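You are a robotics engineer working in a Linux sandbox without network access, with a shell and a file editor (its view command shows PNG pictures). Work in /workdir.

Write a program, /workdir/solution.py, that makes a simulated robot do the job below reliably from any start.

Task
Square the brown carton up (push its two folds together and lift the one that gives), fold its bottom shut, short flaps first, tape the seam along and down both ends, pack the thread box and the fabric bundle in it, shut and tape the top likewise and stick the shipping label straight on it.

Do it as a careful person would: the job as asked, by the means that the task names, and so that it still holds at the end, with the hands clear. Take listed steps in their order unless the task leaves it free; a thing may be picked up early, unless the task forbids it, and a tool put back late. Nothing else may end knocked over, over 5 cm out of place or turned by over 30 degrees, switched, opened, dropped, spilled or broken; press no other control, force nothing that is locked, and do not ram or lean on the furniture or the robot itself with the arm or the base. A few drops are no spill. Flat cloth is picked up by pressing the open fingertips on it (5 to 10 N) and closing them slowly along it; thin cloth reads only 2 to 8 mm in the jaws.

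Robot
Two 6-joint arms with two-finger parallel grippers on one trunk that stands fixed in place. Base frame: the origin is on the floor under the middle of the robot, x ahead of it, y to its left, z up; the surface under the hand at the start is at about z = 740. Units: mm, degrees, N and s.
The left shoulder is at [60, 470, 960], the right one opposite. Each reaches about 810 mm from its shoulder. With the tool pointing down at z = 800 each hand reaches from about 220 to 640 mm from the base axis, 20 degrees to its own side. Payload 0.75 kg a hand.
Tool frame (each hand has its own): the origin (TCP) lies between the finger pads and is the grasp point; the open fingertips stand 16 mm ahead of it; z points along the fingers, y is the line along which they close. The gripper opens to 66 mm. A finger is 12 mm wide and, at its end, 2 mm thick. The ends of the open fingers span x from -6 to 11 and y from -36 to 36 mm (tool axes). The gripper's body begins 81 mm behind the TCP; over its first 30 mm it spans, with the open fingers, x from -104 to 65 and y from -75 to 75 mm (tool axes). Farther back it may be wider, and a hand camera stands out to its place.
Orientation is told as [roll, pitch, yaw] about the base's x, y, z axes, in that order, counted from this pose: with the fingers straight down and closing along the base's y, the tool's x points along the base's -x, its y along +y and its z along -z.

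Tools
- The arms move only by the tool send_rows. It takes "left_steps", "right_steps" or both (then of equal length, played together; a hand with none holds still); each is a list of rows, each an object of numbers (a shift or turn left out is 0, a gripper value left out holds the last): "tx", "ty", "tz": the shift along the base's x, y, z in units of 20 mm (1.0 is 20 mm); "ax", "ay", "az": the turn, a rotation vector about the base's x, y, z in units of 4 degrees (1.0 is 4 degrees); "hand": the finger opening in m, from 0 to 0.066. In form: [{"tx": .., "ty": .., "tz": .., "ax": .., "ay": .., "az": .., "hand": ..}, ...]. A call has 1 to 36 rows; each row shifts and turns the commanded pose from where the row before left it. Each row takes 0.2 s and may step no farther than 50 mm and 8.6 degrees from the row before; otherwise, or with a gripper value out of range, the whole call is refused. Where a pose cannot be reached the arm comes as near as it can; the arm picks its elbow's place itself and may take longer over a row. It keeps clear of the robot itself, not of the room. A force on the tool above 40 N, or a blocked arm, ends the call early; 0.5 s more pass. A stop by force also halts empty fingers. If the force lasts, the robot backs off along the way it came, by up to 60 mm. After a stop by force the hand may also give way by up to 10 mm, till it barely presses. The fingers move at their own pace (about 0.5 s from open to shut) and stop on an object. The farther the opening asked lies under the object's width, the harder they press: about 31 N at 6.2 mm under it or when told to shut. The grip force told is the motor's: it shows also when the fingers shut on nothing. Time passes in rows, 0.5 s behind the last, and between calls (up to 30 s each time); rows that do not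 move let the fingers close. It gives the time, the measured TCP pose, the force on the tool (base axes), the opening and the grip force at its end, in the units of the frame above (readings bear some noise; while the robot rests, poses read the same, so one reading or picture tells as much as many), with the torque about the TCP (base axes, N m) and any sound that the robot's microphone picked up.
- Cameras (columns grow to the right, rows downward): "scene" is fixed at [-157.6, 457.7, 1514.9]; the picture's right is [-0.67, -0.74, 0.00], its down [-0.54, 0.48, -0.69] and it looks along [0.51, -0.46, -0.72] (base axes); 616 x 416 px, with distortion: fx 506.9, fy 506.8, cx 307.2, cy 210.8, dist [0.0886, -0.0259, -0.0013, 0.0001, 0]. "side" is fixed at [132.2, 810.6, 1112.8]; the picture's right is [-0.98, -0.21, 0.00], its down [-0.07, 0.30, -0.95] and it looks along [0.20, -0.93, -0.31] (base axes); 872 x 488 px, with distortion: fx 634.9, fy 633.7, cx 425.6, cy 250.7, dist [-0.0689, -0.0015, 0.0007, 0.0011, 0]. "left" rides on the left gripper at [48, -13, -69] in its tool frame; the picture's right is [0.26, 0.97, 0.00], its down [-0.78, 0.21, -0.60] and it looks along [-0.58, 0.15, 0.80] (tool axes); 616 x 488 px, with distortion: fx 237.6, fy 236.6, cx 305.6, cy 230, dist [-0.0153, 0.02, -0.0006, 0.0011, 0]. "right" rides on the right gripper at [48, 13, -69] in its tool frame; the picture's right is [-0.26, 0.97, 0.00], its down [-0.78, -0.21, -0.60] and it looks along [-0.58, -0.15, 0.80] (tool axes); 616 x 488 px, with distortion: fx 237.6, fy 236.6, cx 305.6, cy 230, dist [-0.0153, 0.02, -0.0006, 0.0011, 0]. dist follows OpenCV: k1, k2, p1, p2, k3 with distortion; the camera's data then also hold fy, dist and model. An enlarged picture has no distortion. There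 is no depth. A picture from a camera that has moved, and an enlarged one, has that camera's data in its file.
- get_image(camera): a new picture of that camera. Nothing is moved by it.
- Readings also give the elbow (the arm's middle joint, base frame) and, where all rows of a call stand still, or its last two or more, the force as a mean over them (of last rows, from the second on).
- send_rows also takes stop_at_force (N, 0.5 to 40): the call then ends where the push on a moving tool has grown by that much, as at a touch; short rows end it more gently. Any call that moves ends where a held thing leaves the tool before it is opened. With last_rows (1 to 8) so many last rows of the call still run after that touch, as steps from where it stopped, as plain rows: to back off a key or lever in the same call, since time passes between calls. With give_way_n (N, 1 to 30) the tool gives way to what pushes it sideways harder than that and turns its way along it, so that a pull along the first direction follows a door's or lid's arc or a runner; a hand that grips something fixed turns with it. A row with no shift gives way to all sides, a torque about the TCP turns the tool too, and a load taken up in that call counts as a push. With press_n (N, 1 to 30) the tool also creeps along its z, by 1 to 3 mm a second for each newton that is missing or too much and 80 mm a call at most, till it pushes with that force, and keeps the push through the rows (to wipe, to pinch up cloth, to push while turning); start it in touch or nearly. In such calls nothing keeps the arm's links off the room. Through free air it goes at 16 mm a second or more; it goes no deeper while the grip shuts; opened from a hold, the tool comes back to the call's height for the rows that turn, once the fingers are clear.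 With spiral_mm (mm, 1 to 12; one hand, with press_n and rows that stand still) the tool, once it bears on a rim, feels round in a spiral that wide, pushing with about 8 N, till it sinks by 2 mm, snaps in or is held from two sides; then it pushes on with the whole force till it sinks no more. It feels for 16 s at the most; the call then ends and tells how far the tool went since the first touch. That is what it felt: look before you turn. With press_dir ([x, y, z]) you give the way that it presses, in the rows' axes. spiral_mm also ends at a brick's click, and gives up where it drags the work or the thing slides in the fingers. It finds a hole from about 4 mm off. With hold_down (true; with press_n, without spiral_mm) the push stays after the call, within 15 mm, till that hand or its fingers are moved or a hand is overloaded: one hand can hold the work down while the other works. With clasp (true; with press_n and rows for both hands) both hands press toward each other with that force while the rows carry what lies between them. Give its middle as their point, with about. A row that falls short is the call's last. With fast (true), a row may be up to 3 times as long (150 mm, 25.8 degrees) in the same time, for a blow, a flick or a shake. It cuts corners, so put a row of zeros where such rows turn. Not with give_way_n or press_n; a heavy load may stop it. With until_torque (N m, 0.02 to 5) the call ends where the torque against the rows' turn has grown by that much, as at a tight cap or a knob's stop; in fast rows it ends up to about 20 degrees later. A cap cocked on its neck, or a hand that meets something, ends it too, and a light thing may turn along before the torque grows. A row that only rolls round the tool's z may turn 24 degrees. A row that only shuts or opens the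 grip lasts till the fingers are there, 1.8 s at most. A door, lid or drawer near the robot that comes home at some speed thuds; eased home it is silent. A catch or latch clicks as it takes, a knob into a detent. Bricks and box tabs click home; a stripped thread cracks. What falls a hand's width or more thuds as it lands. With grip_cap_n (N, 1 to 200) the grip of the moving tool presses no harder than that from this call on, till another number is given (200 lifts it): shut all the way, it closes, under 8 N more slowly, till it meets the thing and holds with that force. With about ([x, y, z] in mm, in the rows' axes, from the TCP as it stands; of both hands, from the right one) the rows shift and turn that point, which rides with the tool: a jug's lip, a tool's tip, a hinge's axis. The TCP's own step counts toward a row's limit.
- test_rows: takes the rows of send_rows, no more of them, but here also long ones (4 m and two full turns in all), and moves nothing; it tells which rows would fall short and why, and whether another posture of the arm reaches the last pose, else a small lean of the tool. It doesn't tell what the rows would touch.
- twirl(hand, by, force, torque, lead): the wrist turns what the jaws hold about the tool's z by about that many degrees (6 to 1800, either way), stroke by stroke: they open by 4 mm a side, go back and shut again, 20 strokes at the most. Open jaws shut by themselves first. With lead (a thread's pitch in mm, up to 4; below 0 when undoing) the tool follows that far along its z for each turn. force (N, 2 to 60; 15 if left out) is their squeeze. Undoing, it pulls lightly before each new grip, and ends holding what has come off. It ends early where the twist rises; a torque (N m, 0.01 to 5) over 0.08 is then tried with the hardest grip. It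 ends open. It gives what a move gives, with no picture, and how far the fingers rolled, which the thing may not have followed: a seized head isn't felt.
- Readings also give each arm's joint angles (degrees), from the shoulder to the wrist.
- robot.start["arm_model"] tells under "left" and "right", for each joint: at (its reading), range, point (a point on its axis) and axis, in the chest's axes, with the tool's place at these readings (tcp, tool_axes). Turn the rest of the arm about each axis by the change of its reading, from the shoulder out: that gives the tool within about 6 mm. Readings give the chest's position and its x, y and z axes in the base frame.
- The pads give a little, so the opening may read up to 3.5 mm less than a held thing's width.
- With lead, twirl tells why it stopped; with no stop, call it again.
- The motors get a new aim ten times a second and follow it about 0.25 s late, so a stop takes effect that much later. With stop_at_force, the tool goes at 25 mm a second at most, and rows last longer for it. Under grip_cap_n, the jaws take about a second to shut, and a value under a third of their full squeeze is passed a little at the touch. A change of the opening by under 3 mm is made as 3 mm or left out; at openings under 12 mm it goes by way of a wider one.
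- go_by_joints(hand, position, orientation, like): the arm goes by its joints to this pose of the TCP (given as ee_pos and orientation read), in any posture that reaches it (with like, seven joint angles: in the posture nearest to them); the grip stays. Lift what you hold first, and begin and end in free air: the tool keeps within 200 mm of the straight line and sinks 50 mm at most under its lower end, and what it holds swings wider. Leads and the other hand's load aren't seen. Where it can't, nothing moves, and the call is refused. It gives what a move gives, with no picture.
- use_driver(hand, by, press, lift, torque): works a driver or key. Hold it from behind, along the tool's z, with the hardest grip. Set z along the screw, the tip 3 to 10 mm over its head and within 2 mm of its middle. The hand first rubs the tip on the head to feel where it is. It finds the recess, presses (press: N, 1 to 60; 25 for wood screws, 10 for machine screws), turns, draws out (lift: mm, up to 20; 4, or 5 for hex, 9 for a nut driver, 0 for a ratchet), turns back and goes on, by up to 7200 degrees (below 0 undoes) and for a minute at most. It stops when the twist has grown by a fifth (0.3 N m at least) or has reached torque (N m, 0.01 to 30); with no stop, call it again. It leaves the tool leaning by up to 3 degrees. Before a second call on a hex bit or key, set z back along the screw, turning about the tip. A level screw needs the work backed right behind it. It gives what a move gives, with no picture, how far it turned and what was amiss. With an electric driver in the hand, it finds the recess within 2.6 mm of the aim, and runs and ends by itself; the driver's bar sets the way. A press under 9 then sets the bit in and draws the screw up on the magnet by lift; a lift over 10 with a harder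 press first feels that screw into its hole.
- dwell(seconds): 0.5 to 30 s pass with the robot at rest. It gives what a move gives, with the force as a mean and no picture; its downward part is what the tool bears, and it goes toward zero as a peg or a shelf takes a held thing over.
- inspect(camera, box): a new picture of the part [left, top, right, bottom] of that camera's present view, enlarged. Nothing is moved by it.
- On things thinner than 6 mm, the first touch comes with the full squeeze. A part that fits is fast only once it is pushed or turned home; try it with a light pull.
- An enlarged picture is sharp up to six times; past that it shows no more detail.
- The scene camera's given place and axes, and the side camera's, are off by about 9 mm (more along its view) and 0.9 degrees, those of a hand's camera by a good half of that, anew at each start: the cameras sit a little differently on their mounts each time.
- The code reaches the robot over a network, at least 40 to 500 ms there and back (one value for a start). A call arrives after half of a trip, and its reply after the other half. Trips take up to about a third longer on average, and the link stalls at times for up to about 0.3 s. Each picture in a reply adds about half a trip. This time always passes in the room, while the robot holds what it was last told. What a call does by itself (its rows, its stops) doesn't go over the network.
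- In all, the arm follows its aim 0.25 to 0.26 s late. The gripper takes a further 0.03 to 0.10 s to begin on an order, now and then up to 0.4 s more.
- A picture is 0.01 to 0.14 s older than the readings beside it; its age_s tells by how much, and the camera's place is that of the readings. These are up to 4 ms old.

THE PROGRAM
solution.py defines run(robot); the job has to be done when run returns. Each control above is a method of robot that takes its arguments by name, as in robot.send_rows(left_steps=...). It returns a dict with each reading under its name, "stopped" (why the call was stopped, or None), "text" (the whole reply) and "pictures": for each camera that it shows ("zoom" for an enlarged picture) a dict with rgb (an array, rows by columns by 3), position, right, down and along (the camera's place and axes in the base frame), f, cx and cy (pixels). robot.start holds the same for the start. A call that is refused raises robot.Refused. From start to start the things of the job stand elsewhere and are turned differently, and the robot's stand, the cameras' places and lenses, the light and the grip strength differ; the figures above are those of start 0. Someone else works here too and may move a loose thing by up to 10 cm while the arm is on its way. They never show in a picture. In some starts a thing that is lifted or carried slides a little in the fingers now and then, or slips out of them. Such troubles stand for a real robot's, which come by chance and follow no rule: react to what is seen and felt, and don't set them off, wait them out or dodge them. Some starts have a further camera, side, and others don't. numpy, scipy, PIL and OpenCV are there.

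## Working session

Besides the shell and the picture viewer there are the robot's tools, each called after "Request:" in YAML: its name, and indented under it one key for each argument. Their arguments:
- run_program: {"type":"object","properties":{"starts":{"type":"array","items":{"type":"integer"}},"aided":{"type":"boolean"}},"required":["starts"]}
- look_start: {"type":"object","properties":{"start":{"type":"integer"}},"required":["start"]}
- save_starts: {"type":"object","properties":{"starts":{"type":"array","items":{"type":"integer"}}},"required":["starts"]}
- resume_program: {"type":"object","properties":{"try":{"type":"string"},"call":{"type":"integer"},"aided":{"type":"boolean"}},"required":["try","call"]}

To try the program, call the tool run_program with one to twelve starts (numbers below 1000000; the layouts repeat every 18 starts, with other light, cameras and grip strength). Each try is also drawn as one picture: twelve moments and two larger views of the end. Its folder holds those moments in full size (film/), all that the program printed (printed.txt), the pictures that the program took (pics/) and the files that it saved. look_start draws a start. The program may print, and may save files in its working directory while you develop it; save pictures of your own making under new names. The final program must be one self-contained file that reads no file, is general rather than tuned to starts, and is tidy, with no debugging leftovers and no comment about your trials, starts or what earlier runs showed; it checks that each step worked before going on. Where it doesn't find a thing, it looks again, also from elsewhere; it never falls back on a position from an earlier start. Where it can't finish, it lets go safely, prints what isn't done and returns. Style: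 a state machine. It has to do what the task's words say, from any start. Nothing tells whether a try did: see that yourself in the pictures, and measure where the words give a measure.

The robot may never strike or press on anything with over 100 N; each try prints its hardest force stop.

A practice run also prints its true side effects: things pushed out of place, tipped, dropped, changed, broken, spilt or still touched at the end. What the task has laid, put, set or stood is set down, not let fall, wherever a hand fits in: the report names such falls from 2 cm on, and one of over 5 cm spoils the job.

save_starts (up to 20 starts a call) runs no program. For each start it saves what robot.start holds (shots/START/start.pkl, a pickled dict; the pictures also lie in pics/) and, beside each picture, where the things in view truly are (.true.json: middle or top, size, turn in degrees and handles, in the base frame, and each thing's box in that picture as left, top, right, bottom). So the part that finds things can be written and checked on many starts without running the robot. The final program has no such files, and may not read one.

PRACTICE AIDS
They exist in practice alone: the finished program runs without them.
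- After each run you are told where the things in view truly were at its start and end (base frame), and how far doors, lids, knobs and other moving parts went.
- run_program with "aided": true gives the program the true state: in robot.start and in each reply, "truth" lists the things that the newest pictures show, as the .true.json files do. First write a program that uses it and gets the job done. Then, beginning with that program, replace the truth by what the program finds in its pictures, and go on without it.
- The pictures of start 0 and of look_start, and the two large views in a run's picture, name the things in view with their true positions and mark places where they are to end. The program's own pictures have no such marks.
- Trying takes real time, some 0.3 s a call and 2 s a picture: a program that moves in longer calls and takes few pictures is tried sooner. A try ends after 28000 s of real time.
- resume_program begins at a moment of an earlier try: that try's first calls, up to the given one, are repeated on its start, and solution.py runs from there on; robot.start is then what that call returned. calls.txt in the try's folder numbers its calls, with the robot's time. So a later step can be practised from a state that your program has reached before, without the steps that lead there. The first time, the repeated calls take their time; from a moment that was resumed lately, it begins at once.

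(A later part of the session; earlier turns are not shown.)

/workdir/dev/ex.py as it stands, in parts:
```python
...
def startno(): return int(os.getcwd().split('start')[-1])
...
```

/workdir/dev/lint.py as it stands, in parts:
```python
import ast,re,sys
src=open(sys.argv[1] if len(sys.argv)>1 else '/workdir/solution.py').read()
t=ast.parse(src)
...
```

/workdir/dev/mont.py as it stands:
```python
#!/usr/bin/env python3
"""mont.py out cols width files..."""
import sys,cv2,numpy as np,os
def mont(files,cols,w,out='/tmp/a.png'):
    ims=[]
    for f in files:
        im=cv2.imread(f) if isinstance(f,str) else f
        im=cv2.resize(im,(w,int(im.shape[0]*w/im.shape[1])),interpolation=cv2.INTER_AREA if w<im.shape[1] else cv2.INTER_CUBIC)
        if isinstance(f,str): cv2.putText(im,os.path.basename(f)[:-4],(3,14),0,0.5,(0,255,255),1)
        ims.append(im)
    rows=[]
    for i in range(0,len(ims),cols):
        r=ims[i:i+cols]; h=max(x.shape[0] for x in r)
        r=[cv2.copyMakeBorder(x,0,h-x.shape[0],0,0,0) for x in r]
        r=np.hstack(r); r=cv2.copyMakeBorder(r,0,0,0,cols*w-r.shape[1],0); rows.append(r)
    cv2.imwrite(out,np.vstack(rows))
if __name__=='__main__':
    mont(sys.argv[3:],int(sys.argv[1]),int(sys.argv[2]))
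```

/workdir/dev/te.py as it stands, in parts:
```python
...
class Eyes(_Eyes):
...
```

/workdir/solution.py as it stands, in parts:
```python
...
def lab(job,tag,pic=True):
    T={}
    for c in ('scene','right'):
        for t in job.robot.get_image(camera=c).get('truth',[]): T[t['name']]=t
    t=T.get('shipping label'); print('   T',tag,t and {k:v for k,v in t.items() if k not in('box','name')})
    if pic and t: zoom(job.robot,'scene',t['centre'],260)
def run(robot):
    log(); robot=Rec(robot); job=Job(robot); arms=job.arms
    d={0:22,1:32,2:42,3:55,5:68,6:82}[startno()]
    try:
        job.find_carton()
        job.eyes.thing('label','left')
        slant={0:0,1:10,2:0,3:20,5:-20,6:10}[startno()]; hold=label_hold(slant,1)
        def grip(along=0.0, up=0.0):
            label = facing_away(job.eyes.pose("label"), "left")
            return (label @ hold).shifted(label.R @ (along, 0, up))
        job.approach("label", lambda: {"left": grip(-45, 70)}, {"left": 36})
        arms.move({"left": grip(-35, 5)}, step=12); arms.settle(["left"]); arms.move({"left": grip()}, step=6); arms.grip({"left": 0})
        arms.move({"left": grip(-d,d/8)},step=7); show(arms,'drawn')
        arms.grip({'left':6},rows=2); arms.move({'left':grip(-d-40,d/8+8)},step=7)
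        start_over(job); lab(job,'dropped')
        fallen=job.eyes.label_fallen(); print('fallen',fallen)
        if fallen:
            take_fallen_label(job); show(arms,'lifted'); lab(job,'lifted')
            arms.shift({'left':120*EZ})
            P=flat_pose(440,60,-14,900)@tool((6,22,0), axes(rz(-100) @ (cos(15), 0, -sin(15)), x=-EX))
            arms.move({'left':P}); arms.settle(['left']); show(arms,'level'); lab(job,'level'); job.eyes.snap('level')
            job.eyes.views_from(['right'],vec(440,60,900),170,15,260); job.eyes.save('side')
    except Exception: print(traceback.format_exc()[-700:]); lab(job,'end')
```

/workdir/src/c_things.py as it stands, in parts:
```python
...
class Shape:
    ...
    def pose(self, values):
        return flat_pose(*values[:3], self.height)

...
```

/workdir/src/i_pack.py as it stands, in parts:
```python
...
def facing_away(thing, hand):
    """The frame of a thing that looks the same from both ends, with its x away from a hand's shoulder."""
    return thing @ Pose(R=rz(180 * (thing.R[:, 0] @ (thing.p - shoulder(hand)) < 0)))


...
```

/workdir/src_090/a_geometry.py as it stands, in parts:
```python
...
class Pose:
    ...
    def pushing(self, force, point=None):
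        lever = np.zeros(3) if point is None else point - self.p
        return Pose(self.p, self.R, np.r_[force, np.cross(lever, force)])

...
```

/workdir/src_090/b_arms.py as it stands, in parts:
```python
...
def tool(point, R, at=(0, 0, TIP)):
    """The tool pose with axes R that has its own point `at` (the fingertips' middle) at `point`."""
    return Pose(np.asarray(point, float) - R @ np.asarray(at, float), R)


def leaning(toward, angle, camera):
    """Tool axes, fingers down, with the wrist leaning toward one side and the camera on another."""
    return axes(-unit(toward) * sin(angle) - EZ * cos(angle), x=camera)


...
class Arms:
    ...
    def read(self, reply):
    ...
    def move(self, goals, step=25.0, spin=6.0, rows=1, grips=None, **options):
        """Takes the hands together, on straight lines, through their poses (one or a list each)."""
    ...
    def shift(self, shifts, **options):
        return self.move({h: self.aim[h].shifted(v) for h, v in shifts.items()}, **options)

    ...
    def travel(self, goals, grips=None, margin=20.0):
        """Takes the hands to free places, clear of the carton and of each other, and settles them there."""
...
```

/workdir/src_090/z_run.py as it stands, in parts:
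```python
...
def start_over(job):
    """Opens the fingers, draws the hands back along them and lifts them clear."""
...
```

Request:
run_program:
  starts: [0,1,2,3,5,6]
  aided: true

```text
start 0: the program ran to its end; ended at 39 s after 26 calls; force stops 0; side effects: none; picture: runs/091_start0/film.png
truly, at the start (base frame, mm): brown carton middle [345.0, 10.0, 742.0], turned -90.0 degrees; thread box middle [261.0, 295.0, 762.0], turned -78.0 degrees; brown carton inside top [300.0, 10.0, 818.0], turned -90.0 degrees; fabric bundle middle [465.0, -490.0, 759.0], turned 2.0 degrees; shipping label middle [485.0, 275.0, 815.0], turned -90.0 degrees; label feeder middle [511.0, 275.0, 777.0], turned -90.0 degrees; brown carton back wall middle [345.0, -140.0, 751.0], turned to 178.0 degrees (shut 90.0, open 0.0); brown carton back bottom flap middle [256.0, -140.0, 751.0], turned to 0.0 degrees (shut 90.0, open 0.0); brown carton back top flap middle [434.0, -140.0, 751.0], turned to 0.0 degrees (shut 90.0, open 0.0); brown carton left top flap middle [430.0, 40.0, 748.0], turned to 0.0 degrees (shut 90.0, open 0.0); brown carton front bottom flap middle [256.0, 10.0, 742.0], turned to 0.0 degrees (shut 90.0, open 0.0); brown carton left wall middle [345.0, 40.0, 748.0], turned to 2.0 degrees (shut 90.0, open 0.0); brown carton front top flap middle [434.0, 10.0, 742.0], turned to 0.0 degrees (shut 90.0, open 0.0); brown carton left bottom flap middle [260.0, 40.0, 748.0], turned to 0.0 degrees (shut 90.0, open 0.0); red tape gun middle [374.0, -366.0, 769.0], turned 10.0 degrees; leaflet middle [704.0, -65.0, 873.0], turned -90.0 degrees
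truly, at the end (base frame, mm): brown carton middle [345.0, 10.0, 742.0], turned -90.0 degrees; thread box middle [261.0, 295.0, 762.0], turned -78.0 degrees; brown carton inside top [300.0, 10.0, 818.0], turned -90.0 degrees; fabric bundle middle [465.0, -490.0, 759.0], turned 2.0 degrees; shipping label middle [466.0, 275.0, 813.0], turned -90.0 degrees; label feeder middle [512.0, 275.0, 777.0], turned -90.0 degrees; brown carton left wall middle [345.0, 40.0, 748.0], turned to 2.0 degrees (shut 90.0, open 0.0); brown carton left top flap middle [430.0, 40.0, 748.0], turned to 0.0 degrees (shut 90.0, open 0.0); brown carton left bottom flap middle [260.0, 40.0, 748.0], turned to 0.0 degrees (shut 90.0, open 0.0); brown carton front top flap middle [434.0, 10.0, 742.0], turned to 0.0 degrees (shut 90.0, open 0.0); brown carton front bottom flap middle [256.0, 10.0, 742.0], turned to 0.0 degrees (shut 90.0, open 0.0); brown carton back bottom flap middle [256.0, -140.0, 751.0], turned to 0.0 degrees (shut 90.0, open 0.0); brown carton back wall middle [345.0, -140.0, 751.0], turned to 178.0 degrees (shut 90.0, open 0.0); brown carton back top flap middle [434.0, -140.0, 751.0], turned to 0.0 degrees (shut 90.0, open 0.0); red tape gun middle [374.0, -366.0, 769.0], turned 10.0 degrees
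truly, parts that move: brown carton back wall turns from 90 (shut) to 0 (open) degrees: 178 at the start, 178 to 178 on the way, 178 at the end; brown carton back bottom flap turns from 90 (shut) to 0 (open) degrees: 0 at the start, 0 to 0 on the way, 0 at the end; brown carton back top flap turns from 90 (shut) to 0 (open) degrees: 0 at the start, 0 to 0 on the way, 0 at the end; brown carton left top flap turns from 90 (shut) to 0 (open) degrees: 0 at the start, 0 to 0 on the way, 0 at the end; brown carton front bottom flap turns from 90 (shut) to 0 (open) degrees: 0 at the start, 0 to 0 on the way, 0 at the end; brown carton left wall turns from 90 (shut) to 0 (open) degrees: 2 at the start, 2 to 2 on the way, 2 at the end; brown carton front top flap turns from 90 (shut) to 0 (open) degrees: 0 at the start, 0 to 0 on the way, 0 at the end; brown carton left bottom flap turns from 90 (shut) to 0 (open) degrees: 0 at the start, 0 to 0 on the way, 0 at the end

start 1: the program ran to its end; ended at 58 s after 30 calls; force stops 0; side effects: none; picture: runs/091_start1/film.png
truly, at the start (base frame, mm): brown carton middle [485.0, -9.0, 742.0], turned -106.0 degrees; thread box middle [454.0, 324.0, 762.0], turned 162.0 degrees; brown carton inside top [442.0, 4.0, 818.0], turned -106.0 degrees; fabric bundle middle [552.0, -442.0, 759.0], turned -10.0 degrees; shipping label middle [647.0, 343.0, 815.0], turned -94.0 degrees; brown carton back bottom flap middle [357.0, -127.0, 751.0], turned to 0.0 degrees (shut 90.0, open 0.0); brown carton left bottom flap middle [412.0, 44.0, 748.0], turned to 0.0 degrees (shut 90.0, open 0.0); brown carton front bottom flap middle [400.0, 16.0, 742.0], turned to 0.0 degrees (shut 90.0, open 0.0); brown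 carton back wall middle [443.0, -153.0, 751.0], turned to 178.0 degrees (shut 90.0, open 0.0); brown carton left wall middle [494.0, 20.0, 748.0], turned to 2.0 degrees (shut 90.0, open 0.0); brown carton back top flap middle [528.0, -178.0, 751.0], turned to 0.0 degrees (shut 90.0, open 0.0); brown carton left top flap middle [575.0, -4.0, 748.0], turned to 0.0 degrees (shut 90.0, open 0.0)
truly, at the end (base frame, mm): brown carton middle [485.0, -9.0, 742.0], turned -106.0 degrees; thread box middle [454.0, 324.0, 762.0], turned 162.0 degrees; brown carton inside top [442.0, 4.0, 818.0], turned -106.0 degrees; fabric bundle middle [552.0, -442.0, 759.0], turned -10.0 degrees; shipping label middle [613.0, 347.0, 813.0], turned -92.0 degrees; label feeder middle [673.0, 342.0, 777.0], turned -94.0 degrees; brown carton left bottom flap middle [412.0, 44.0, 748.0], turned to 0.0 degrees (shut 90.0, open 0.0); brown carton left wall middle [494.0, 20.0, 748.0], turned to 2.0 degrees (shut 90.0, open 0.0); brown carton front bottom flap middle [400.0, 16.0, 742.0], turned to 0.0 degrees (shut 90.0, open 0.0); brown carton left top flap middle [575.0, -4.0, 748.0], turned to 0.0 degrees (shut 90.0, open 0.0); brown carton back bottom flap middle [357.0, -127.0, 751.0], turned to 0.0 degrees (shut 90.0, open 0.0); brown carton front top flap middle [570.0, -34.0, 742.0], turned to 0.0 degrees (shut 90.0, open 0.0); brown carton back wall middle [443.0, -153.0, 751.0], turned to 178.0 degrees (shut 90.0, open 0.0); leaflet middle [851.0, 97.0, 873.0], turned -91.0 degrees
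truly, parts that move: brown carton back bottom flap turns from 90 (shut) to 0 (open) degrees: 0 at the start, 0 to 0 on the way, 0 at the end; brown carton left bottom flap turns from 90 (shut) to 0 (open) degrees: 0 at the start, 0 to 0 on the way, 0 at the end; brown carton front bottom flap turns from 90 (shut) to 0 (open) degrees: 0 at the start, 0 to 0 on the way, 0 at the end; brown carton back wall turns from 90 (shut) to 0 (open) degrees: 178 at the start, 178 to 178 on the way, 178 at the end; brown carton left wall turns from 90 (shut) to 0 (open) degrees: 2 at the start, 2 to 2 on the way, 2 at the end; brown carton back top flap turns from 90 (shut) to 0 (open) degrees: 0 at the start, 0 to 0 on the way, 0 at the end; brown carton left top flap turns from 90 (shut) to 0 (open) degrees: 0 at the start, 0 to 0 on the way, 0 at the end; brown carton front top flap turns from 90 (shut) to 0 (open) degrees: 0 at the start, 0 to 0 on the way, 0 at the end

start 2: the program ran to its end; ended at 42 s after 26 calls; force stops 0; side effects: none; picture: runs/091_start2/film.png
truly, at the start (base frame, mm): brown carton middle [448.0, 53.0, 742.0], turned -91.0 degrees; thread box middle [337.0, 265.0, 762.0], turned -45.0 degrees; brown carton inside top [404.0, 53.0, 818.0], turned -91.0 degrees; fabric bundle middle [489.0, -447.0, 759.0], turned 2.0 degrees; shipping label middle [485.0, 263.0, 815.0], turned -56.0 degrees; brown carton back bottom flap middle [358.0, -96.0, 751.0], turned to 0.0 degrees (shut 90.0, open 0.0); brown carton right bottom flap middle [362.0, -126.0, 744.0], turned to -0.0 degrees (shut 90.0, open 0.0); brown carton front bottom flap middle [360.0, 54.0, 742.0], turned to 0.0 degrees (shut 90.0, open 0.0); label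 feeder middle [507.0, 278.0, 777.0], turned -56.0 degrees; brown carton back wall middle [447.0, -97.0, 751.0], turned to 178.0 degrees (shut 90.0, open 0.0); brown carton left bottom flap middle [364.0, 84.0, 748.0], turned to 0.0 degrees (shut 90.0, open 0.0); brown carton right wall middle [447.0, -127.0, 744.0], turned to 2.0 degrees (shut 90.0, open 0.0); brown carton left wall middle [449.0, 83.0, 748.0], turned to 2.0 degrees (shut 90.0, open 0.0); brown carton left top flap middle [534.0, 82.0, 748.0], turned to 0.0 degrees (shut 90.0, open 0.0); brown carton back top flap middle [536.0, -98.0, 751.0], turned to 0.0 degrees (shut 90.0, open 0.0); brown carton front top flap middle [537.0, 52.0, 742.0], turned to 0.0 degrees (shut 90.0, open 0.0)
truly, at the end (base frame, mm): brown carton middle [448.0, 53.0, 742.0], turned -91.0 degrees; thread box middle [337.0, 265.0, 762.0], turned -45.0 degrees; brown carton inside top [404.0, 53.0, 818.0], turned -91.0 degrees; fabric bundle middle [489.0, -447.0, 759.0], turned 2.0 degrees; shipping label middle [456.0, 244.0, 813.0], turned -56.0 degrees; brown carton left bottom flap middle [364.0, 84.0, 748.0], turned to 0.0 degrees (shut 90.0, open 0.0); label feeder middle [507.0, 278.0, 777.0], turned -56.0 degrees; brown carton left wall middle [449.0, 83.0, 748.0], turned to 2.0 degrees (shut 90.0, open 0.0); brown carton front bottom flap middle [360.0, 54.0, 742.0], turned to 0.0 degrees (shut 90.0, open 0.0); brown carton left top flap middle [534.0, 82.0, 748.0], turned to 0.0 degrees (shut 90.0, open 0.0); brown carton front top flap middle [537.0, 52.0, 742.0], turned to 0.0 degrees (shut 90.0, open 0.0); brown carton back bottom flap middle [358.0, -96.0, 751.0], turned to 0.0 degrees (shut 90.0, open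 0.0); brown carton back wall middle [447.0, -97.0, 751.0], turned to 178.0 degrees (shut 90.0, open 0.0); brown carton right bottom flap middle [362.0, -126.0, 744.0], turned to -0.0 degrees (shut 90.0, open 0.0); brown carton right wall middle [447.0, -127.0, 744.0], turned to 2.0 degrees (shut 90.0, open 0.0); brown carton back top flap middle [536.0, -98.0, 751.0], turned to 0.0 degrees (shut 90.0, open 0.0)
truly, parts that move: brown carton back bottom flap turns from 90 (shut) to 0 (open) degrees: 0 at the start, 0 to 0 on the way, 0 at the end; brown carton right bottom flap turns from 90 (shut) to 0 (open) degrees: -0 at the start, -0 to -0 on the way, -0 at the end; brown carton front bottom flap turns from 90 (shut) to 0 (open) degrees: 0 at the start, 0 to 0 on the way, 0 at the end; brown carton back wall turns from 90 (shut) to 0 (open) degrees: 178 at the start, 178 to 178 on the way, 178 at the end; brown carton left bottom flap turns from 90 (shut) to 0 (open) degrees: 0 at the start, 0 to 0 on the way, 0 at the end; brown carton right wall turns from 90 (shut) to 0 (open) degrees: 2 at the start, 2 to 2 on the way, 2 at the end; brown carton left wall turns from 90 (shut) to 0 (open) degrees: 2 at the start, 2 to 2 on the way, 2 at the end; brown carton left top flap turns from 90 (shut) to 0 (open) degrees: 0 at the start, 0 to 0 on the way, 0 at the end

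start 3: the program ran to its end; ended at 45 s after 30 calls; force stops 0; side effects: mo label is still touched; picture: runs/091_start3/film.png
truly, at the start (base frame, mm): brown carton middle [362.0, -12.0, 742.0], turned -86.0 degrees; thread box middle [416.0, 289.0, 762.0], turned -97.0 degrees; brown carton inside top [318.0, -15.0, 818.0], turned -86.0 degrees; fabric bundle middle [650.0, -484.0, 759.0], turned 5.0 degrees; shipping label middle [605.0, 284.0, 815.0], turned -114.0 degrees; brown carton back wall middle [372.0, -162.0, 751.0], turned to 178.0 degrees (shut 90.0, open 0.0); brown carton back bottom flap middle [283.0, -167.0, 751.0], turned to 0.0 degrees (shut 90.0, open 0.0); brown carton right bottom flap middle [289.0, -197.0, 744.0], turned to -0.0 degrees (shut 90.0, open 0.0); brown carton back top flap middle [460.0, -156.0, 751.0], turned to 0.0 degrees (shut 90.0, open 0.0); brown carton front bottom flap middle [273.0, -18.0, 742.0], turned to 0.0 degrees (shut 90.0, open 0.0); brown carton left wall middle [360.0, 18.0, 748.0], turned to 2.0 degrees (shut 90.0, open 0.0); brown carton right top flap middle [458.0, -186.0, 744.0], turned to -0.0 degrees (shut 90.0, open 0.0); brown carton left bottom flap middle [275.0, 13.0, 748.0], turned to 0.0 degrees (shut 90.0, open 0.0); brown carton front top flap middle [451.0, -6.0, 742.0], turned to 0.0 degrees (shut 90.0, open 0.0); brown carton left top flap middle [445.0, 23.0, 748.0], turned to 0.0 degrees (shut 90.0, open 0.0); red tape gun middle [473.0, -332.0, 769.0], turned -14.0 degrees
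truly, at the end (base frame, mm): brown carton middle [362.0, -12.0, 742.0], turned -86.0 degrees; thread box middle [416.0, 289.0, 762.0], turned -97.0 degrees; brown carton inside top [318.0, -15.0, 818.0], turned -86.0 degrees; fabric bundle middle [650.0, -484.0, 759.0], turned 5.0 degrees; shipping label middle [480.0, 192.0, 904.0], turned 32.0 degrees; label feeder middle [629.0, 273.0, 777.0], turned -114.0 degrees; brown carton left top flap middle [445.0, 23.0, 748.0], turned to 0.0 degrees (shut 90.0, open 0.0); brown carton left wall middle [360.0, 18.0, 748.0], turned to 2.0 degrees (shut 90.0, open 0.0); brown carton front top flap middle [451.0, -6.0, 742.0], turned to 0.0 degrees (shut 90.0, open 0.0); brown carton left bottom flap middle [275.0, 13.0, 748.0], turned to 0.0 degrees (shut 90.0, open 0.0); brown carton front bottom flap middle [273.0, -18.0, 742.0], turned to 0.0 degrees (shut 90.0, open 0.0); brown carton back bottom flap middle [283.0, -167.0, 751.0], turned to 0.0 degrees (shut 90.0, open 0.0); brown carton right bottom flap middle [289.0, -197.0, 744.0], turned to -0.0 degrees (shut 90.0, open 0.0); brown carton back wall middle [372.0, -162.0, 751.0], turned to 178.0 degrees (shut 90.0, open 0.0); brown carton back top flap middle [460.0, -156.0, 751.0], turned to 0.0 degrees (shut 90.0, open 0.0); brown carton right top flap middle [458.0, -186.0, 744.0], turned to -0.0 degrees (shut 90.0, open 0.0)
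truly, parts that move: brown carton back wall turns from 90 (shut) to 0 (open) degrees: 178 at the start, 178 to 178 on the way, 178 at the end; brown carton back bottom flap turns from 90 (shut) to 0 (open) degrees: 0 at the start, 0 to 0 on the way, 0 at the end; brown carton right bottom flap turns from 90 (shut) to 0 (open) degrees: -0 at the start, -0 to -0 on the way, -0 at the end; brown carton back top flap turns from 90 (shut) to 0 (open) degrees: 0 at the start, 0 to 0 on the way, 0 at the end; brown carton front bottom flap turns from 90 (shut) to 0 (open) degrees: 0 at the start, 0 to 0 on the way, 0 at the end; brown carton left wall turns from 90 (shut) to 0 (open) degrees: 2 at the start, 2 to 2 on the way, 2 at the end; brown carton right top flap turns from 90 (shut) to 0 (open) degrees: -0 at the start, -0 to -0 on the way, -0 at the end; brown carton left bottom flap turns from 90 (shut) to 0 (open) degrees: 0 at the start, 0 to 0 on the way, 0 at the end

start 5: the program ran to its end; ended at 48 s after 30 calls; force stops 0; side effects: mo label is still touched; picture: runs/091_start5/film.png
truly, at the start (base frame, mm): brown carton middle [397.0, 39.0, 742.0], turned -74.0 degrees; thread box middle [403.0, 295.0, 762.0], turned -28.0 degrees; brown carton inside top [354.0, 27.0, 818.0], turned -74.0 degrees; fabric bundle middle [568.0, -511.0, 759.0], turned -1.0 degrees; shipping label middle [677.0, 245.0, 815.0], turned -60.0 degrees; brown carton back bottom flap middle [352.0, -129.0, 751.0], turned to 0.0 degrees (shut 90.0, open 0.0); brown carton right bottom flap middle [363.0, -157.0, 744.0], turned to -0.0 degrees (shut 90.0, open 0.0); brown carton back wall middle [437.0, -106.0, 751.0], turned to 178.0 degrees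 (shut 90.0, open 0.0); brown carton right wall middle [445.0, -135.0, 744.0], turned to 2.0 degrees (shut 90.0, open 0.0); brown carton front bottom flap middle [311.0, 15.0, 742.0], turned to 0.0 degrees (shut 90.0, open 0.0); brown carton left wall middle [389.0, 68.0, 748.0], turned to 2.0 degrees (shut 90.0, open 0.0); brown carton left bottom flap middle [307.0, 45.0, 748.0], turned to 0.0 degrees (shut 90.0, open 0.0); brown carton left top flap middle [470.0, 91.0, 748.0], turned to 0.0 degrees (shut 90.0, open 0.0); brown carton back top flap middle [523.0, -82.0, 751.0], turned to 0.0 degrees (shut 90.0, open 0.0); brown carton front top flap middle [482.0, 63.0, 742.0], turned to 0.0 degrees (shut 90.0, open 0.0); red tape gun middle [453.0, -343.0, 769.0], turned 15.0 degrees
truly, at the end (base frame, mm): brown carton middle [397.0, 39.0, 742.0], turned -74.0 degrees; thread box middle [403.0, 295.0, 762.0], turned -28.0 degrees; brown carton inside top [354.0, 27.0, 818.0], turned -74.0 degrees; fabric bundle middle [568.0, -511.0, 759.0], turned -1.0 degrees; shipping label middle [556.0, 159.0, 911.0], turned 33.0 degrees; brown carton left top flap middle [470.0, 91.0, 748.0], turned to 0.0 degrees (shut 90.0, open 0.0); label feeder middle [700.0, 258.0, 777.0], turned -60.0 degrees; brown carton front top flap middle [482.0, 63.0, 742.0], turned to 0.0 degrees (shut 90.0, open 0.0); brown carton left wall middle [389.0, 68.0, 748.0], turned to 2.0 degrees (shut 90.0, open 0.0); brown carton back top flap middle [523.0, -82.0, 751.0], turned to 0.0 degrees (shut 90.0, open 0.0); brown carton left bottom flap middle [307.0, 45.0, 748.0], turned to 0.0 degrees (shut 90.0, open 0.0); brown carton front bottom flap middle [311.0, 15.0, 742.0], turned to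 0.0 degrees (shut 90.0, open 0.0); brown carton back wall middle [437.0, -106.0, 751.0], turned to 178.0 degrees (shut 90.0, open 0.0); brown carton back bottom flap middle [352.0, -129.0, 751.0], turned to 0.0 degrees (shut 90.0, open 0.0); leaflet middle [765.0, -111.0, 873.0], turned -95.0 degrees; brown carton right bottom flap middle [363.0, -157.0, 744.0], turned to -0.0 degrees (shut 90.0, open 0.0)
truly, parts that move: brown carton back bottom flap turns from 90 (shut) to 0 (open) degrees: 0 at the start, 0 to 0 on the way, 0 at the end; brown carton right bottom flap turns from 90 (shut) to 0 (open) degrees: -0 at the start, -0 to -0 on the way, -0 at the end; brown carton back wall turns from 90 (shut) to 0 (open) degrees: 178 at the start, 178 to 178 on the way, 178 at the end; brown carton right wall turns from 90 (shut) to 0 (open) degrees: 2 at the start, 2 to 2 on the way, 2 at the end; brown carton front bottom flap turns from 90 (shut) to 0 (open) degrees: 0 at the start, 0 to 0 on the way, 0 at the end; brown carton left wall turns from 90 (shut) to 0 (open) degrees: 2 at the start, 2 to 2 on the way, 2 at the end; brown carton left bottom flap turns from 90 (shut) to 0 (open) degrees: 0 at the start, 0 to 0 on the way, 0 at the end; brown carton left top flap turns from 90 (shut) to 0 (open) degrees: 0 at the start, 0 to 0 on the way, 0 at the end

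start 6: the program ran to its end; ended at 49 s after 33 calls; force stops 0; side effects: mo label is still touched; picture: runs/091_start6/film.png
truly, at the start (base frame, mm): brown carton middle [474.0, 30.0, 742.0], turned -80.0 degrees; thread box middle [564.0, 232.0, 762.0], turned -7.0 degrees; brown carton inside top [430.0, 22.0, 818.0], turned -80.0 degrees; fabric bundle middle [538.0, -492.0, 759.0], turned 11.0 degrees; shipping label middle [690.0, 297.0, 815.0], turned -93.0 degrees; brown carton back bottom flap middle [413.0, -134.0, 751.0], turned to 0.0 degrees (shut 90.0, open 0.0); brown carton left bottom flap middle [385.0, 44.0, 748.0], turned to 0.0 degrees (shut 90.0, open 0.0); brown carton right bottom flap middle [422.0, -162.0, 744.0], turned to -0.0 degrees (shut 90.0, open 0.0); brown carton front bottom flap middle [387.0, 14.0, 742.0], turned to 0.0 degrees (shut 90.0, open 0.0); brown carton left wall middle [469.0, 59.0, 748.0], turned to 2.0 degrees (shut 90.0, open 0.0); brown carton back wall middle [501.0, -118.0, 751.0], turned to 178.0 degrees (shut 90.0, open 0.0); brown carton right wall middle [506.0, -148.0, 744.0], turned to 2.0 degrees (shut 90.0, open 0.0); brown carton left top flap middle [553.0, 74.0, 748.0], turned to 0.0 degrees (shut 90.0, open 0.0); brown carton back top flap middle [588.0, -102.0, 751.0], turned to 0.0 degrees (shut 90.0, open 0.0); brown carton front top flap middle [562.0, 45.0, 742.0], turned to 0.0 degrees (shut 90.0, open 0.0); brown carton right top flap middle [590.0, -132.0, 744.0], turned to -0.0 degrees (shut 90.0, open 0.0)
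truly, at the end (base frame, mm): brown carton middle [474.0, 30.0, 742.0], turned -80.0 degrees; thread box middle [564.0, 232.0, 762.0], turned -7.0 degrees; brown carton inside top [430.0, 22.0, 818.0], turned -80.0 degrees; fabric bundle middle [538.0, -492.0, 759.0], turned 11.0 degrees; shipping label middle [578.0, 212.0, 917.0], turned 25.0 degrees; label feeder middle [715.0, 296.0, 777.0], turned -93.0 degrees; brown carton left top flap middle [553.0, 74.0, 748.0], turned to 0.0 degrees (shut 90.0, open 0.0); brown carton left wall middle [469.0, 59.0, 748.0], turned to 2.0 degrees (shut 90.0, open 0.0); brown carton front top flap middle [562.0, 45.0, 742.0], turned to 0.0 degrees (shut 90.0, open 0.0); brown carton left bottom flap middle [385.0, 44.0, 748.0], turned to 0.0 degrees (shut 90.0, open 0.0); brown carton front bottom flap middle [387.0, 14.0, 742.0], turned to 0.0 degrees (shut 90.0, open 0.0); brown carton back top flap middle [588.0, -102.0, 751.0], turned to 0.0 degrees (shut 90.0, open 0.0); brown carton back bottom flap middle [413.0, -134.0, 751.0], turned to 0.0 degrees (shut 90.0, open 0.0); brown carton back wall middle [501.0, -118.0, 751.0], turned to 178.0 degrees (shut 90.0, open 0.0); brown carton right bottom flap middle [422.0, -162.0, 744.0], turned to -0.0 degrees (shut 90.0, open 0.0); leaflet middle [832.0, -69.0, 873.0], turned -96.0 degrees
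truly, parts that move: brown carton back bottom flap turns from 90 (shut) to 0 (open) degrees: 0 at the start, 0 to 0 on the way, 0 at the end; brown carton left bottom flap turns from 90 (shut) to 0 (open) degrees: 0 at the start, 0 to 0 on the way, 0 at the end; brown carton right bottom flap turns from 90 (shut) to 0 (open) degrees: -0 at the start, -0 to -0 on the way, -0 at the end; brown carton front bottom flap turns from 90 (shut) to 0 (open) degrees: 0 at the start, 0 to 0 on the way, 0 at the end; brown carton left wall turns from 90 (shut) to 0 (open) degrees: 2 at the start, 2 to 2 on the way, 2 at the end; brown carton back wall turns from 90 (shut) to 0 (open) degrees: 178 at the start, 178 to 178 on the way, 178 at the end; brown carton right wall turns from 90 (shut) to 0 (open) degrees: 2 at the start, 2 to 2 on the way, 2 at the end; brown carton left top flap turns from 90 (shut) to 0 (open) degrees: 0 at the start, 0 to 0 on the way, 0 at the end
```

```bash
cd /workdir; for d in runs/091*; do echo == $d; cut -c1-230 $d/log.txt; done; ls runs/091_start3 runs/091_start3/pics; python3 dev/mont.py 4 390 $(for s in 0 1 2 3 5 6; do ls runs/091_start$s/pics/*zoom*.png; done)
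```

```text
== runs/091_start0
   L0 lying 353 9 1 2 f0.97/184 | T 345 10 0 2
   L1 label 489 282 1 f0.83/25 | T 485 275 0
   L2 label 482 281 2 f0.89/39 | T 485 275 0
   L3 label 481 278 1 f0.89/52 | T 485 275 0
  approached#11 | l tip 392 277 884 lead 1 -1 1 F 2 0 4 g36 | r tip 279 -135 1115 lead 0 1 2 F 3 6 2 g66
drawn#15 | l tip 417 276 823 lead -1 0 -5 F 6 -4 -7 g0 | r tip 279 -135 1116 lead 1 1 2 F 3 5 2 g66
   T dropped {'centre': [466.0, 275.0, 813.0], 'size': [76.0, 114.0, 0.0], 'yaw': -90.0, 'tilt': 0, 'foot_top_z': [811.0, 815.0]}
   (no find)
   L5 label 460 279 2 f0.95/88 | T 466 275 0
fallen False
== runs/091_start1
   L0 lying 489 -14 -16 2 f0.97/173 | T 485 -9 -16 2
   L1 label 648 342 -1 f0.79/19 | T 647 343 -4
   L2 label 643 346 -4 f0.88/38 | T 647 343 -4
   L3 label 639 342 -4 f0.90/43 | T 647 343 -4
  approached#15 | l tip 552 349 886 lead -1 -1 -1 F 10 -6 -9 g36 | r tip 287 -136 1118 lead -1 1 0 F 2 4 2 g66
drawn#19 | l tip 565 347 821 lead -1 0 -2 F 9 -3 -9 g0 | r tip 287 -137 1119 lead -1 1 0 F 2 3 1 g66
   T dropped {'centre': [613.0, 347.0, 813.0], 'size': [76.0, 114.0, 0.0], 'yaw': -92.0, 'tilt': 1, 'foot_top_z': [810.0, 816.0]}
   (no find)
   L5 label 605 349 -3 f0.93/90 | T 613 347 -2
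fallen False
== runs/091_start2
   L0 lying 451 49 -3 0 f0.98/228 | T 448 53 -1 2
   L1 label 475 259 31 f0.84/26 | T 485 263 34
   L2 label 479 263 31 f0.88/38 | T 485 263 34
   L3 label 486 261 33 f0.92/54 | T 485 263 34
  approached#11 | l tip 411 212 886 lead 1 0 -1 F -4 9 3 g36 | r tip 282 -131 1125 lead 0 1 -5 F 0 1 -3 g66
drawn#15 | l tip 415 212 824 lead 0 2 -4 F -1 4 -5 g0 | r tip 282 -132 1126 lead 0 1 -6 F 1 2 0 g66
   T dropped {'centre': [456.0, 244.0, 813.0], 'size': [76.0, 114.0, 0.0], 'yaw': -56.0, 'tilt': 2, 'foot_top_z': [810.0, 817.0]}
   (no find)
   L5 label 450 241 -147 f0.91/92 | T 456 244 34
fallen False
== runs/091_start3
   L0 lying 367 -12 2 1 f0.97/195 | T 362 -12 4 2
   L1 label 609 285 -22 f0.80/20 | T 605 284 -24
   L2 label 598 287 -26 f0.89/41 | T 605 284 -24
   L3 label 599 278 -25 f0.89/41 | T 605 284 -24
  approached#12 | l tip 517 317 884 lead 2 -1 0 F -8 6 4 g36 | r tip 278 -132 1122 lead 3 0 -5 F 2 4 0 g66
drawn#16 | l tip 510 320 823 lead 0 0 -2 F 8 -5 -11 g0 | r tip 278 -132 1123 lead 3 0 -6 F 3 4 0 g66
   T dropped {'centre': [438.0, 358.0, 810.0], 'size': [76.0, 114.0, 0.0], 'yaw': -56.0, 'tilt': 82, 'foot_top_z': [750.0, 869.0]}
   (no find)
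Traceback (most recent call last):
  File "solution.py", line 23, in run
    fallen=job.eyes.label_fallen(); print('fallen',fallen)
  File "/workdir/src/e_eyes.py", line 113, in label_fallen
    raise Trouble("the label is not to be seen")
<run_path>.Trouble: the label is not to be seen

   T end {'centre': [479.0, 192.0, 904.0], 'size': [76.0, 114.0, 0.0], 'yaw': 31.0, 'tilt': 90, 'foot_top_z': [842.0, 966.0]}
== runs/091_start5
   L0 lying 399 43 14 1 f0.97/185 | T 397 39 16 2
   L1 label 667 238 29 f0.79/19 | T 677 245 30
   L2 label 674 249 29 f0.89/39 | T 677 245 30
   L3 label 673 251 29 f0.91/50 | T 677 245 30
  approached#11 | l tip 595 209 886 lead 1 0 -1 F 11 -8 -6 g36 | r tip 278 -138 1117 lead 1 1 -4 F 3 5 0 g66
drawn#16 | l tip 575 196 821 lead 0 1 2 F 10 -7 -9 g0 | r tip 278 -138 1118 lead 1 1 -5 F 2 4 1 g66
   T dropped {'centre': [528.0, 180.0, 835.0], 'size': [76.0, 114.0, 0.0], 'yaw': -48.0, 'tilt': 49, 'foot_top_z': [786.0, 884.0]}
   (no find)
Traceback (most recent call last):
  File "solution.py", line 23, in run
    fallen=job.eyes.label_fallen(); print('fallen',fallen)
  File "/workdir/src/e_eyes.py", line 113, in label_fallen
    raise Trouble("the label is not to be seen")
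<run_path>.Trouble: the label is not to be seen

   T end {'centre': [555.0, 159.0, 911.0], 'size': [76.0, 114.0, 0.0], 'yaw': 31.0, 'tilt': 90, 'foot_top_z': [850.0, 972.0]}
== runs/091_start6
   L0 lying 483 35 9 0 f0.98/201 | T 474 30 10 2
   L1 label 687 304 -2 f0.77/17 | T 690 297 -3
   L2 label 685 302 -3 f0.89/39 | T 690 297 -3
   L3 label 688 296 -3 f0.90/44 | T 690 297 -3
  approached#14 | l tip 600 302 886 lead 0 -1 -1 F -1 1 -8 g36 | r tip 277 -133 1117 lead 2 -2 -6 F 2 4 0 g66
drawn#18 | l tip 564 302 827 lead -1 2 -2 F 9 -5 -8 g0 | r tip 277 -134 1118 lead 2 -1 -7 F 2 3 1 g66
   T dropped {'centre': [480.0, 297.0, 820.0], 'size': [76.0, 114.0, 0.0], 'yaw': -98.0, 'tilt': 82, 'foot_top_z': [763.0, 878.0]}
   (no find)
Traceback (most recent call last):
  File "solution.py", line 23, in run
    fallen=job.eyes.label_fallen(); print('fallen',fallen)
  File "/workdir/src/e_eyes.py", line 113, in label_fallen
    raise Trouble("the label is not to be seen")
<run_path>.Trouble: the label is not to be seen

   T end {'centre': [578.0, 210.0, 917.0], 'size': [76.0, 114.0, 0.0], 'yaw': 23.0, 'tilt': 92, 'foot_top_z': [857.0, 978.0]}
runs/091_start3:
calls.pkl
calls.txt
film
film.png
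log.txt
looks.pkl
pics
printed.txt
solution.py

runs/091_start3/pics:
000_left.json
000_left.png
000_right.json
000_right.png
000_scene.json
000_scene.png
000_side.json
000_side.png
003_left.json
003_left.png
004_right.json
004_right.png
008_left.json
008_left.png
010_left.json
010_left.png
013_left.json
013_left.png
026_scene.json
026_scene.png
027_right.json
027_right.png
028_zoom.json
028_zoom.png
030_left.json
030_left.png
033_left.json
033_left.png
034_scene.json
034_scene.png
035_right.json
035_right.png
036_zoom.json
036_zoom.png
```

View /tmp/a.png

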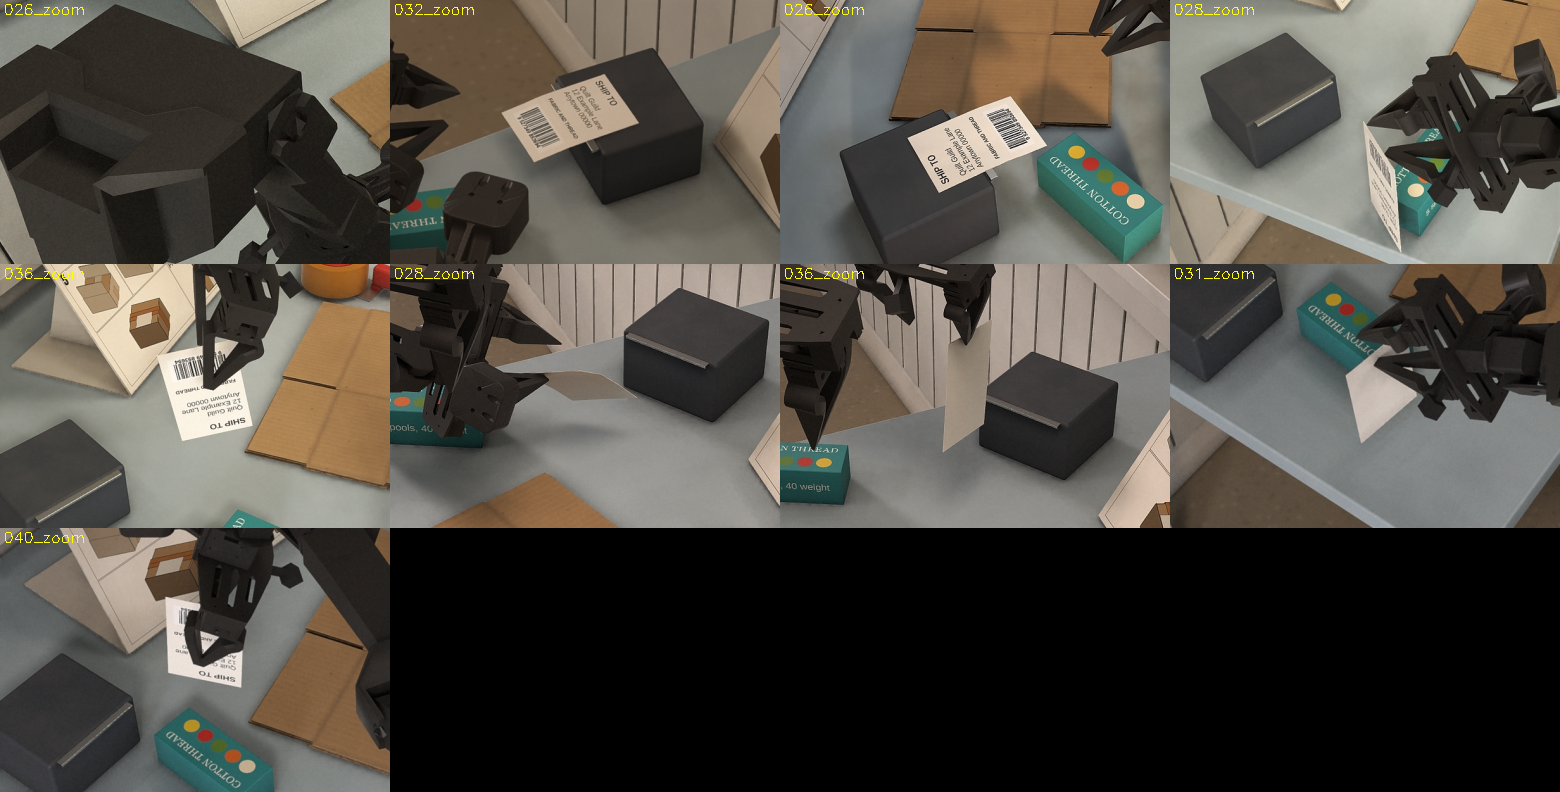

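```bash
cd /workdir
python3 - <<'E'
s=open('/workdir/solution.py').read()
s=s.replace("d={0:22,1:32,2:42,3:55,5:68,6:82}[startno()]","d=38")
s=s.replace("        start_over(job); lab(job,'dropped')","""        L=facing_away(job.eyes.pose("label"), "left"); arms.shift({'left':70*EZ})
        R=leaning(vec(-1,0.3,0),28,-EX); f=lambda x,h=0,p=0: tool(L((x,0,h)),R).pushing(-p*EZ)
        arms.travel({'left':f(10,40)},{'left':0}); arms.move({'left':[f(10),f(10,0,5),f(-22,0,5),f(-22),f(-10,50)]},step=6)
        start_over(job); lab(job,'dropped')""")
open('/workdir/solution.py','w').write(s)
E
```

```text
(no output)
```

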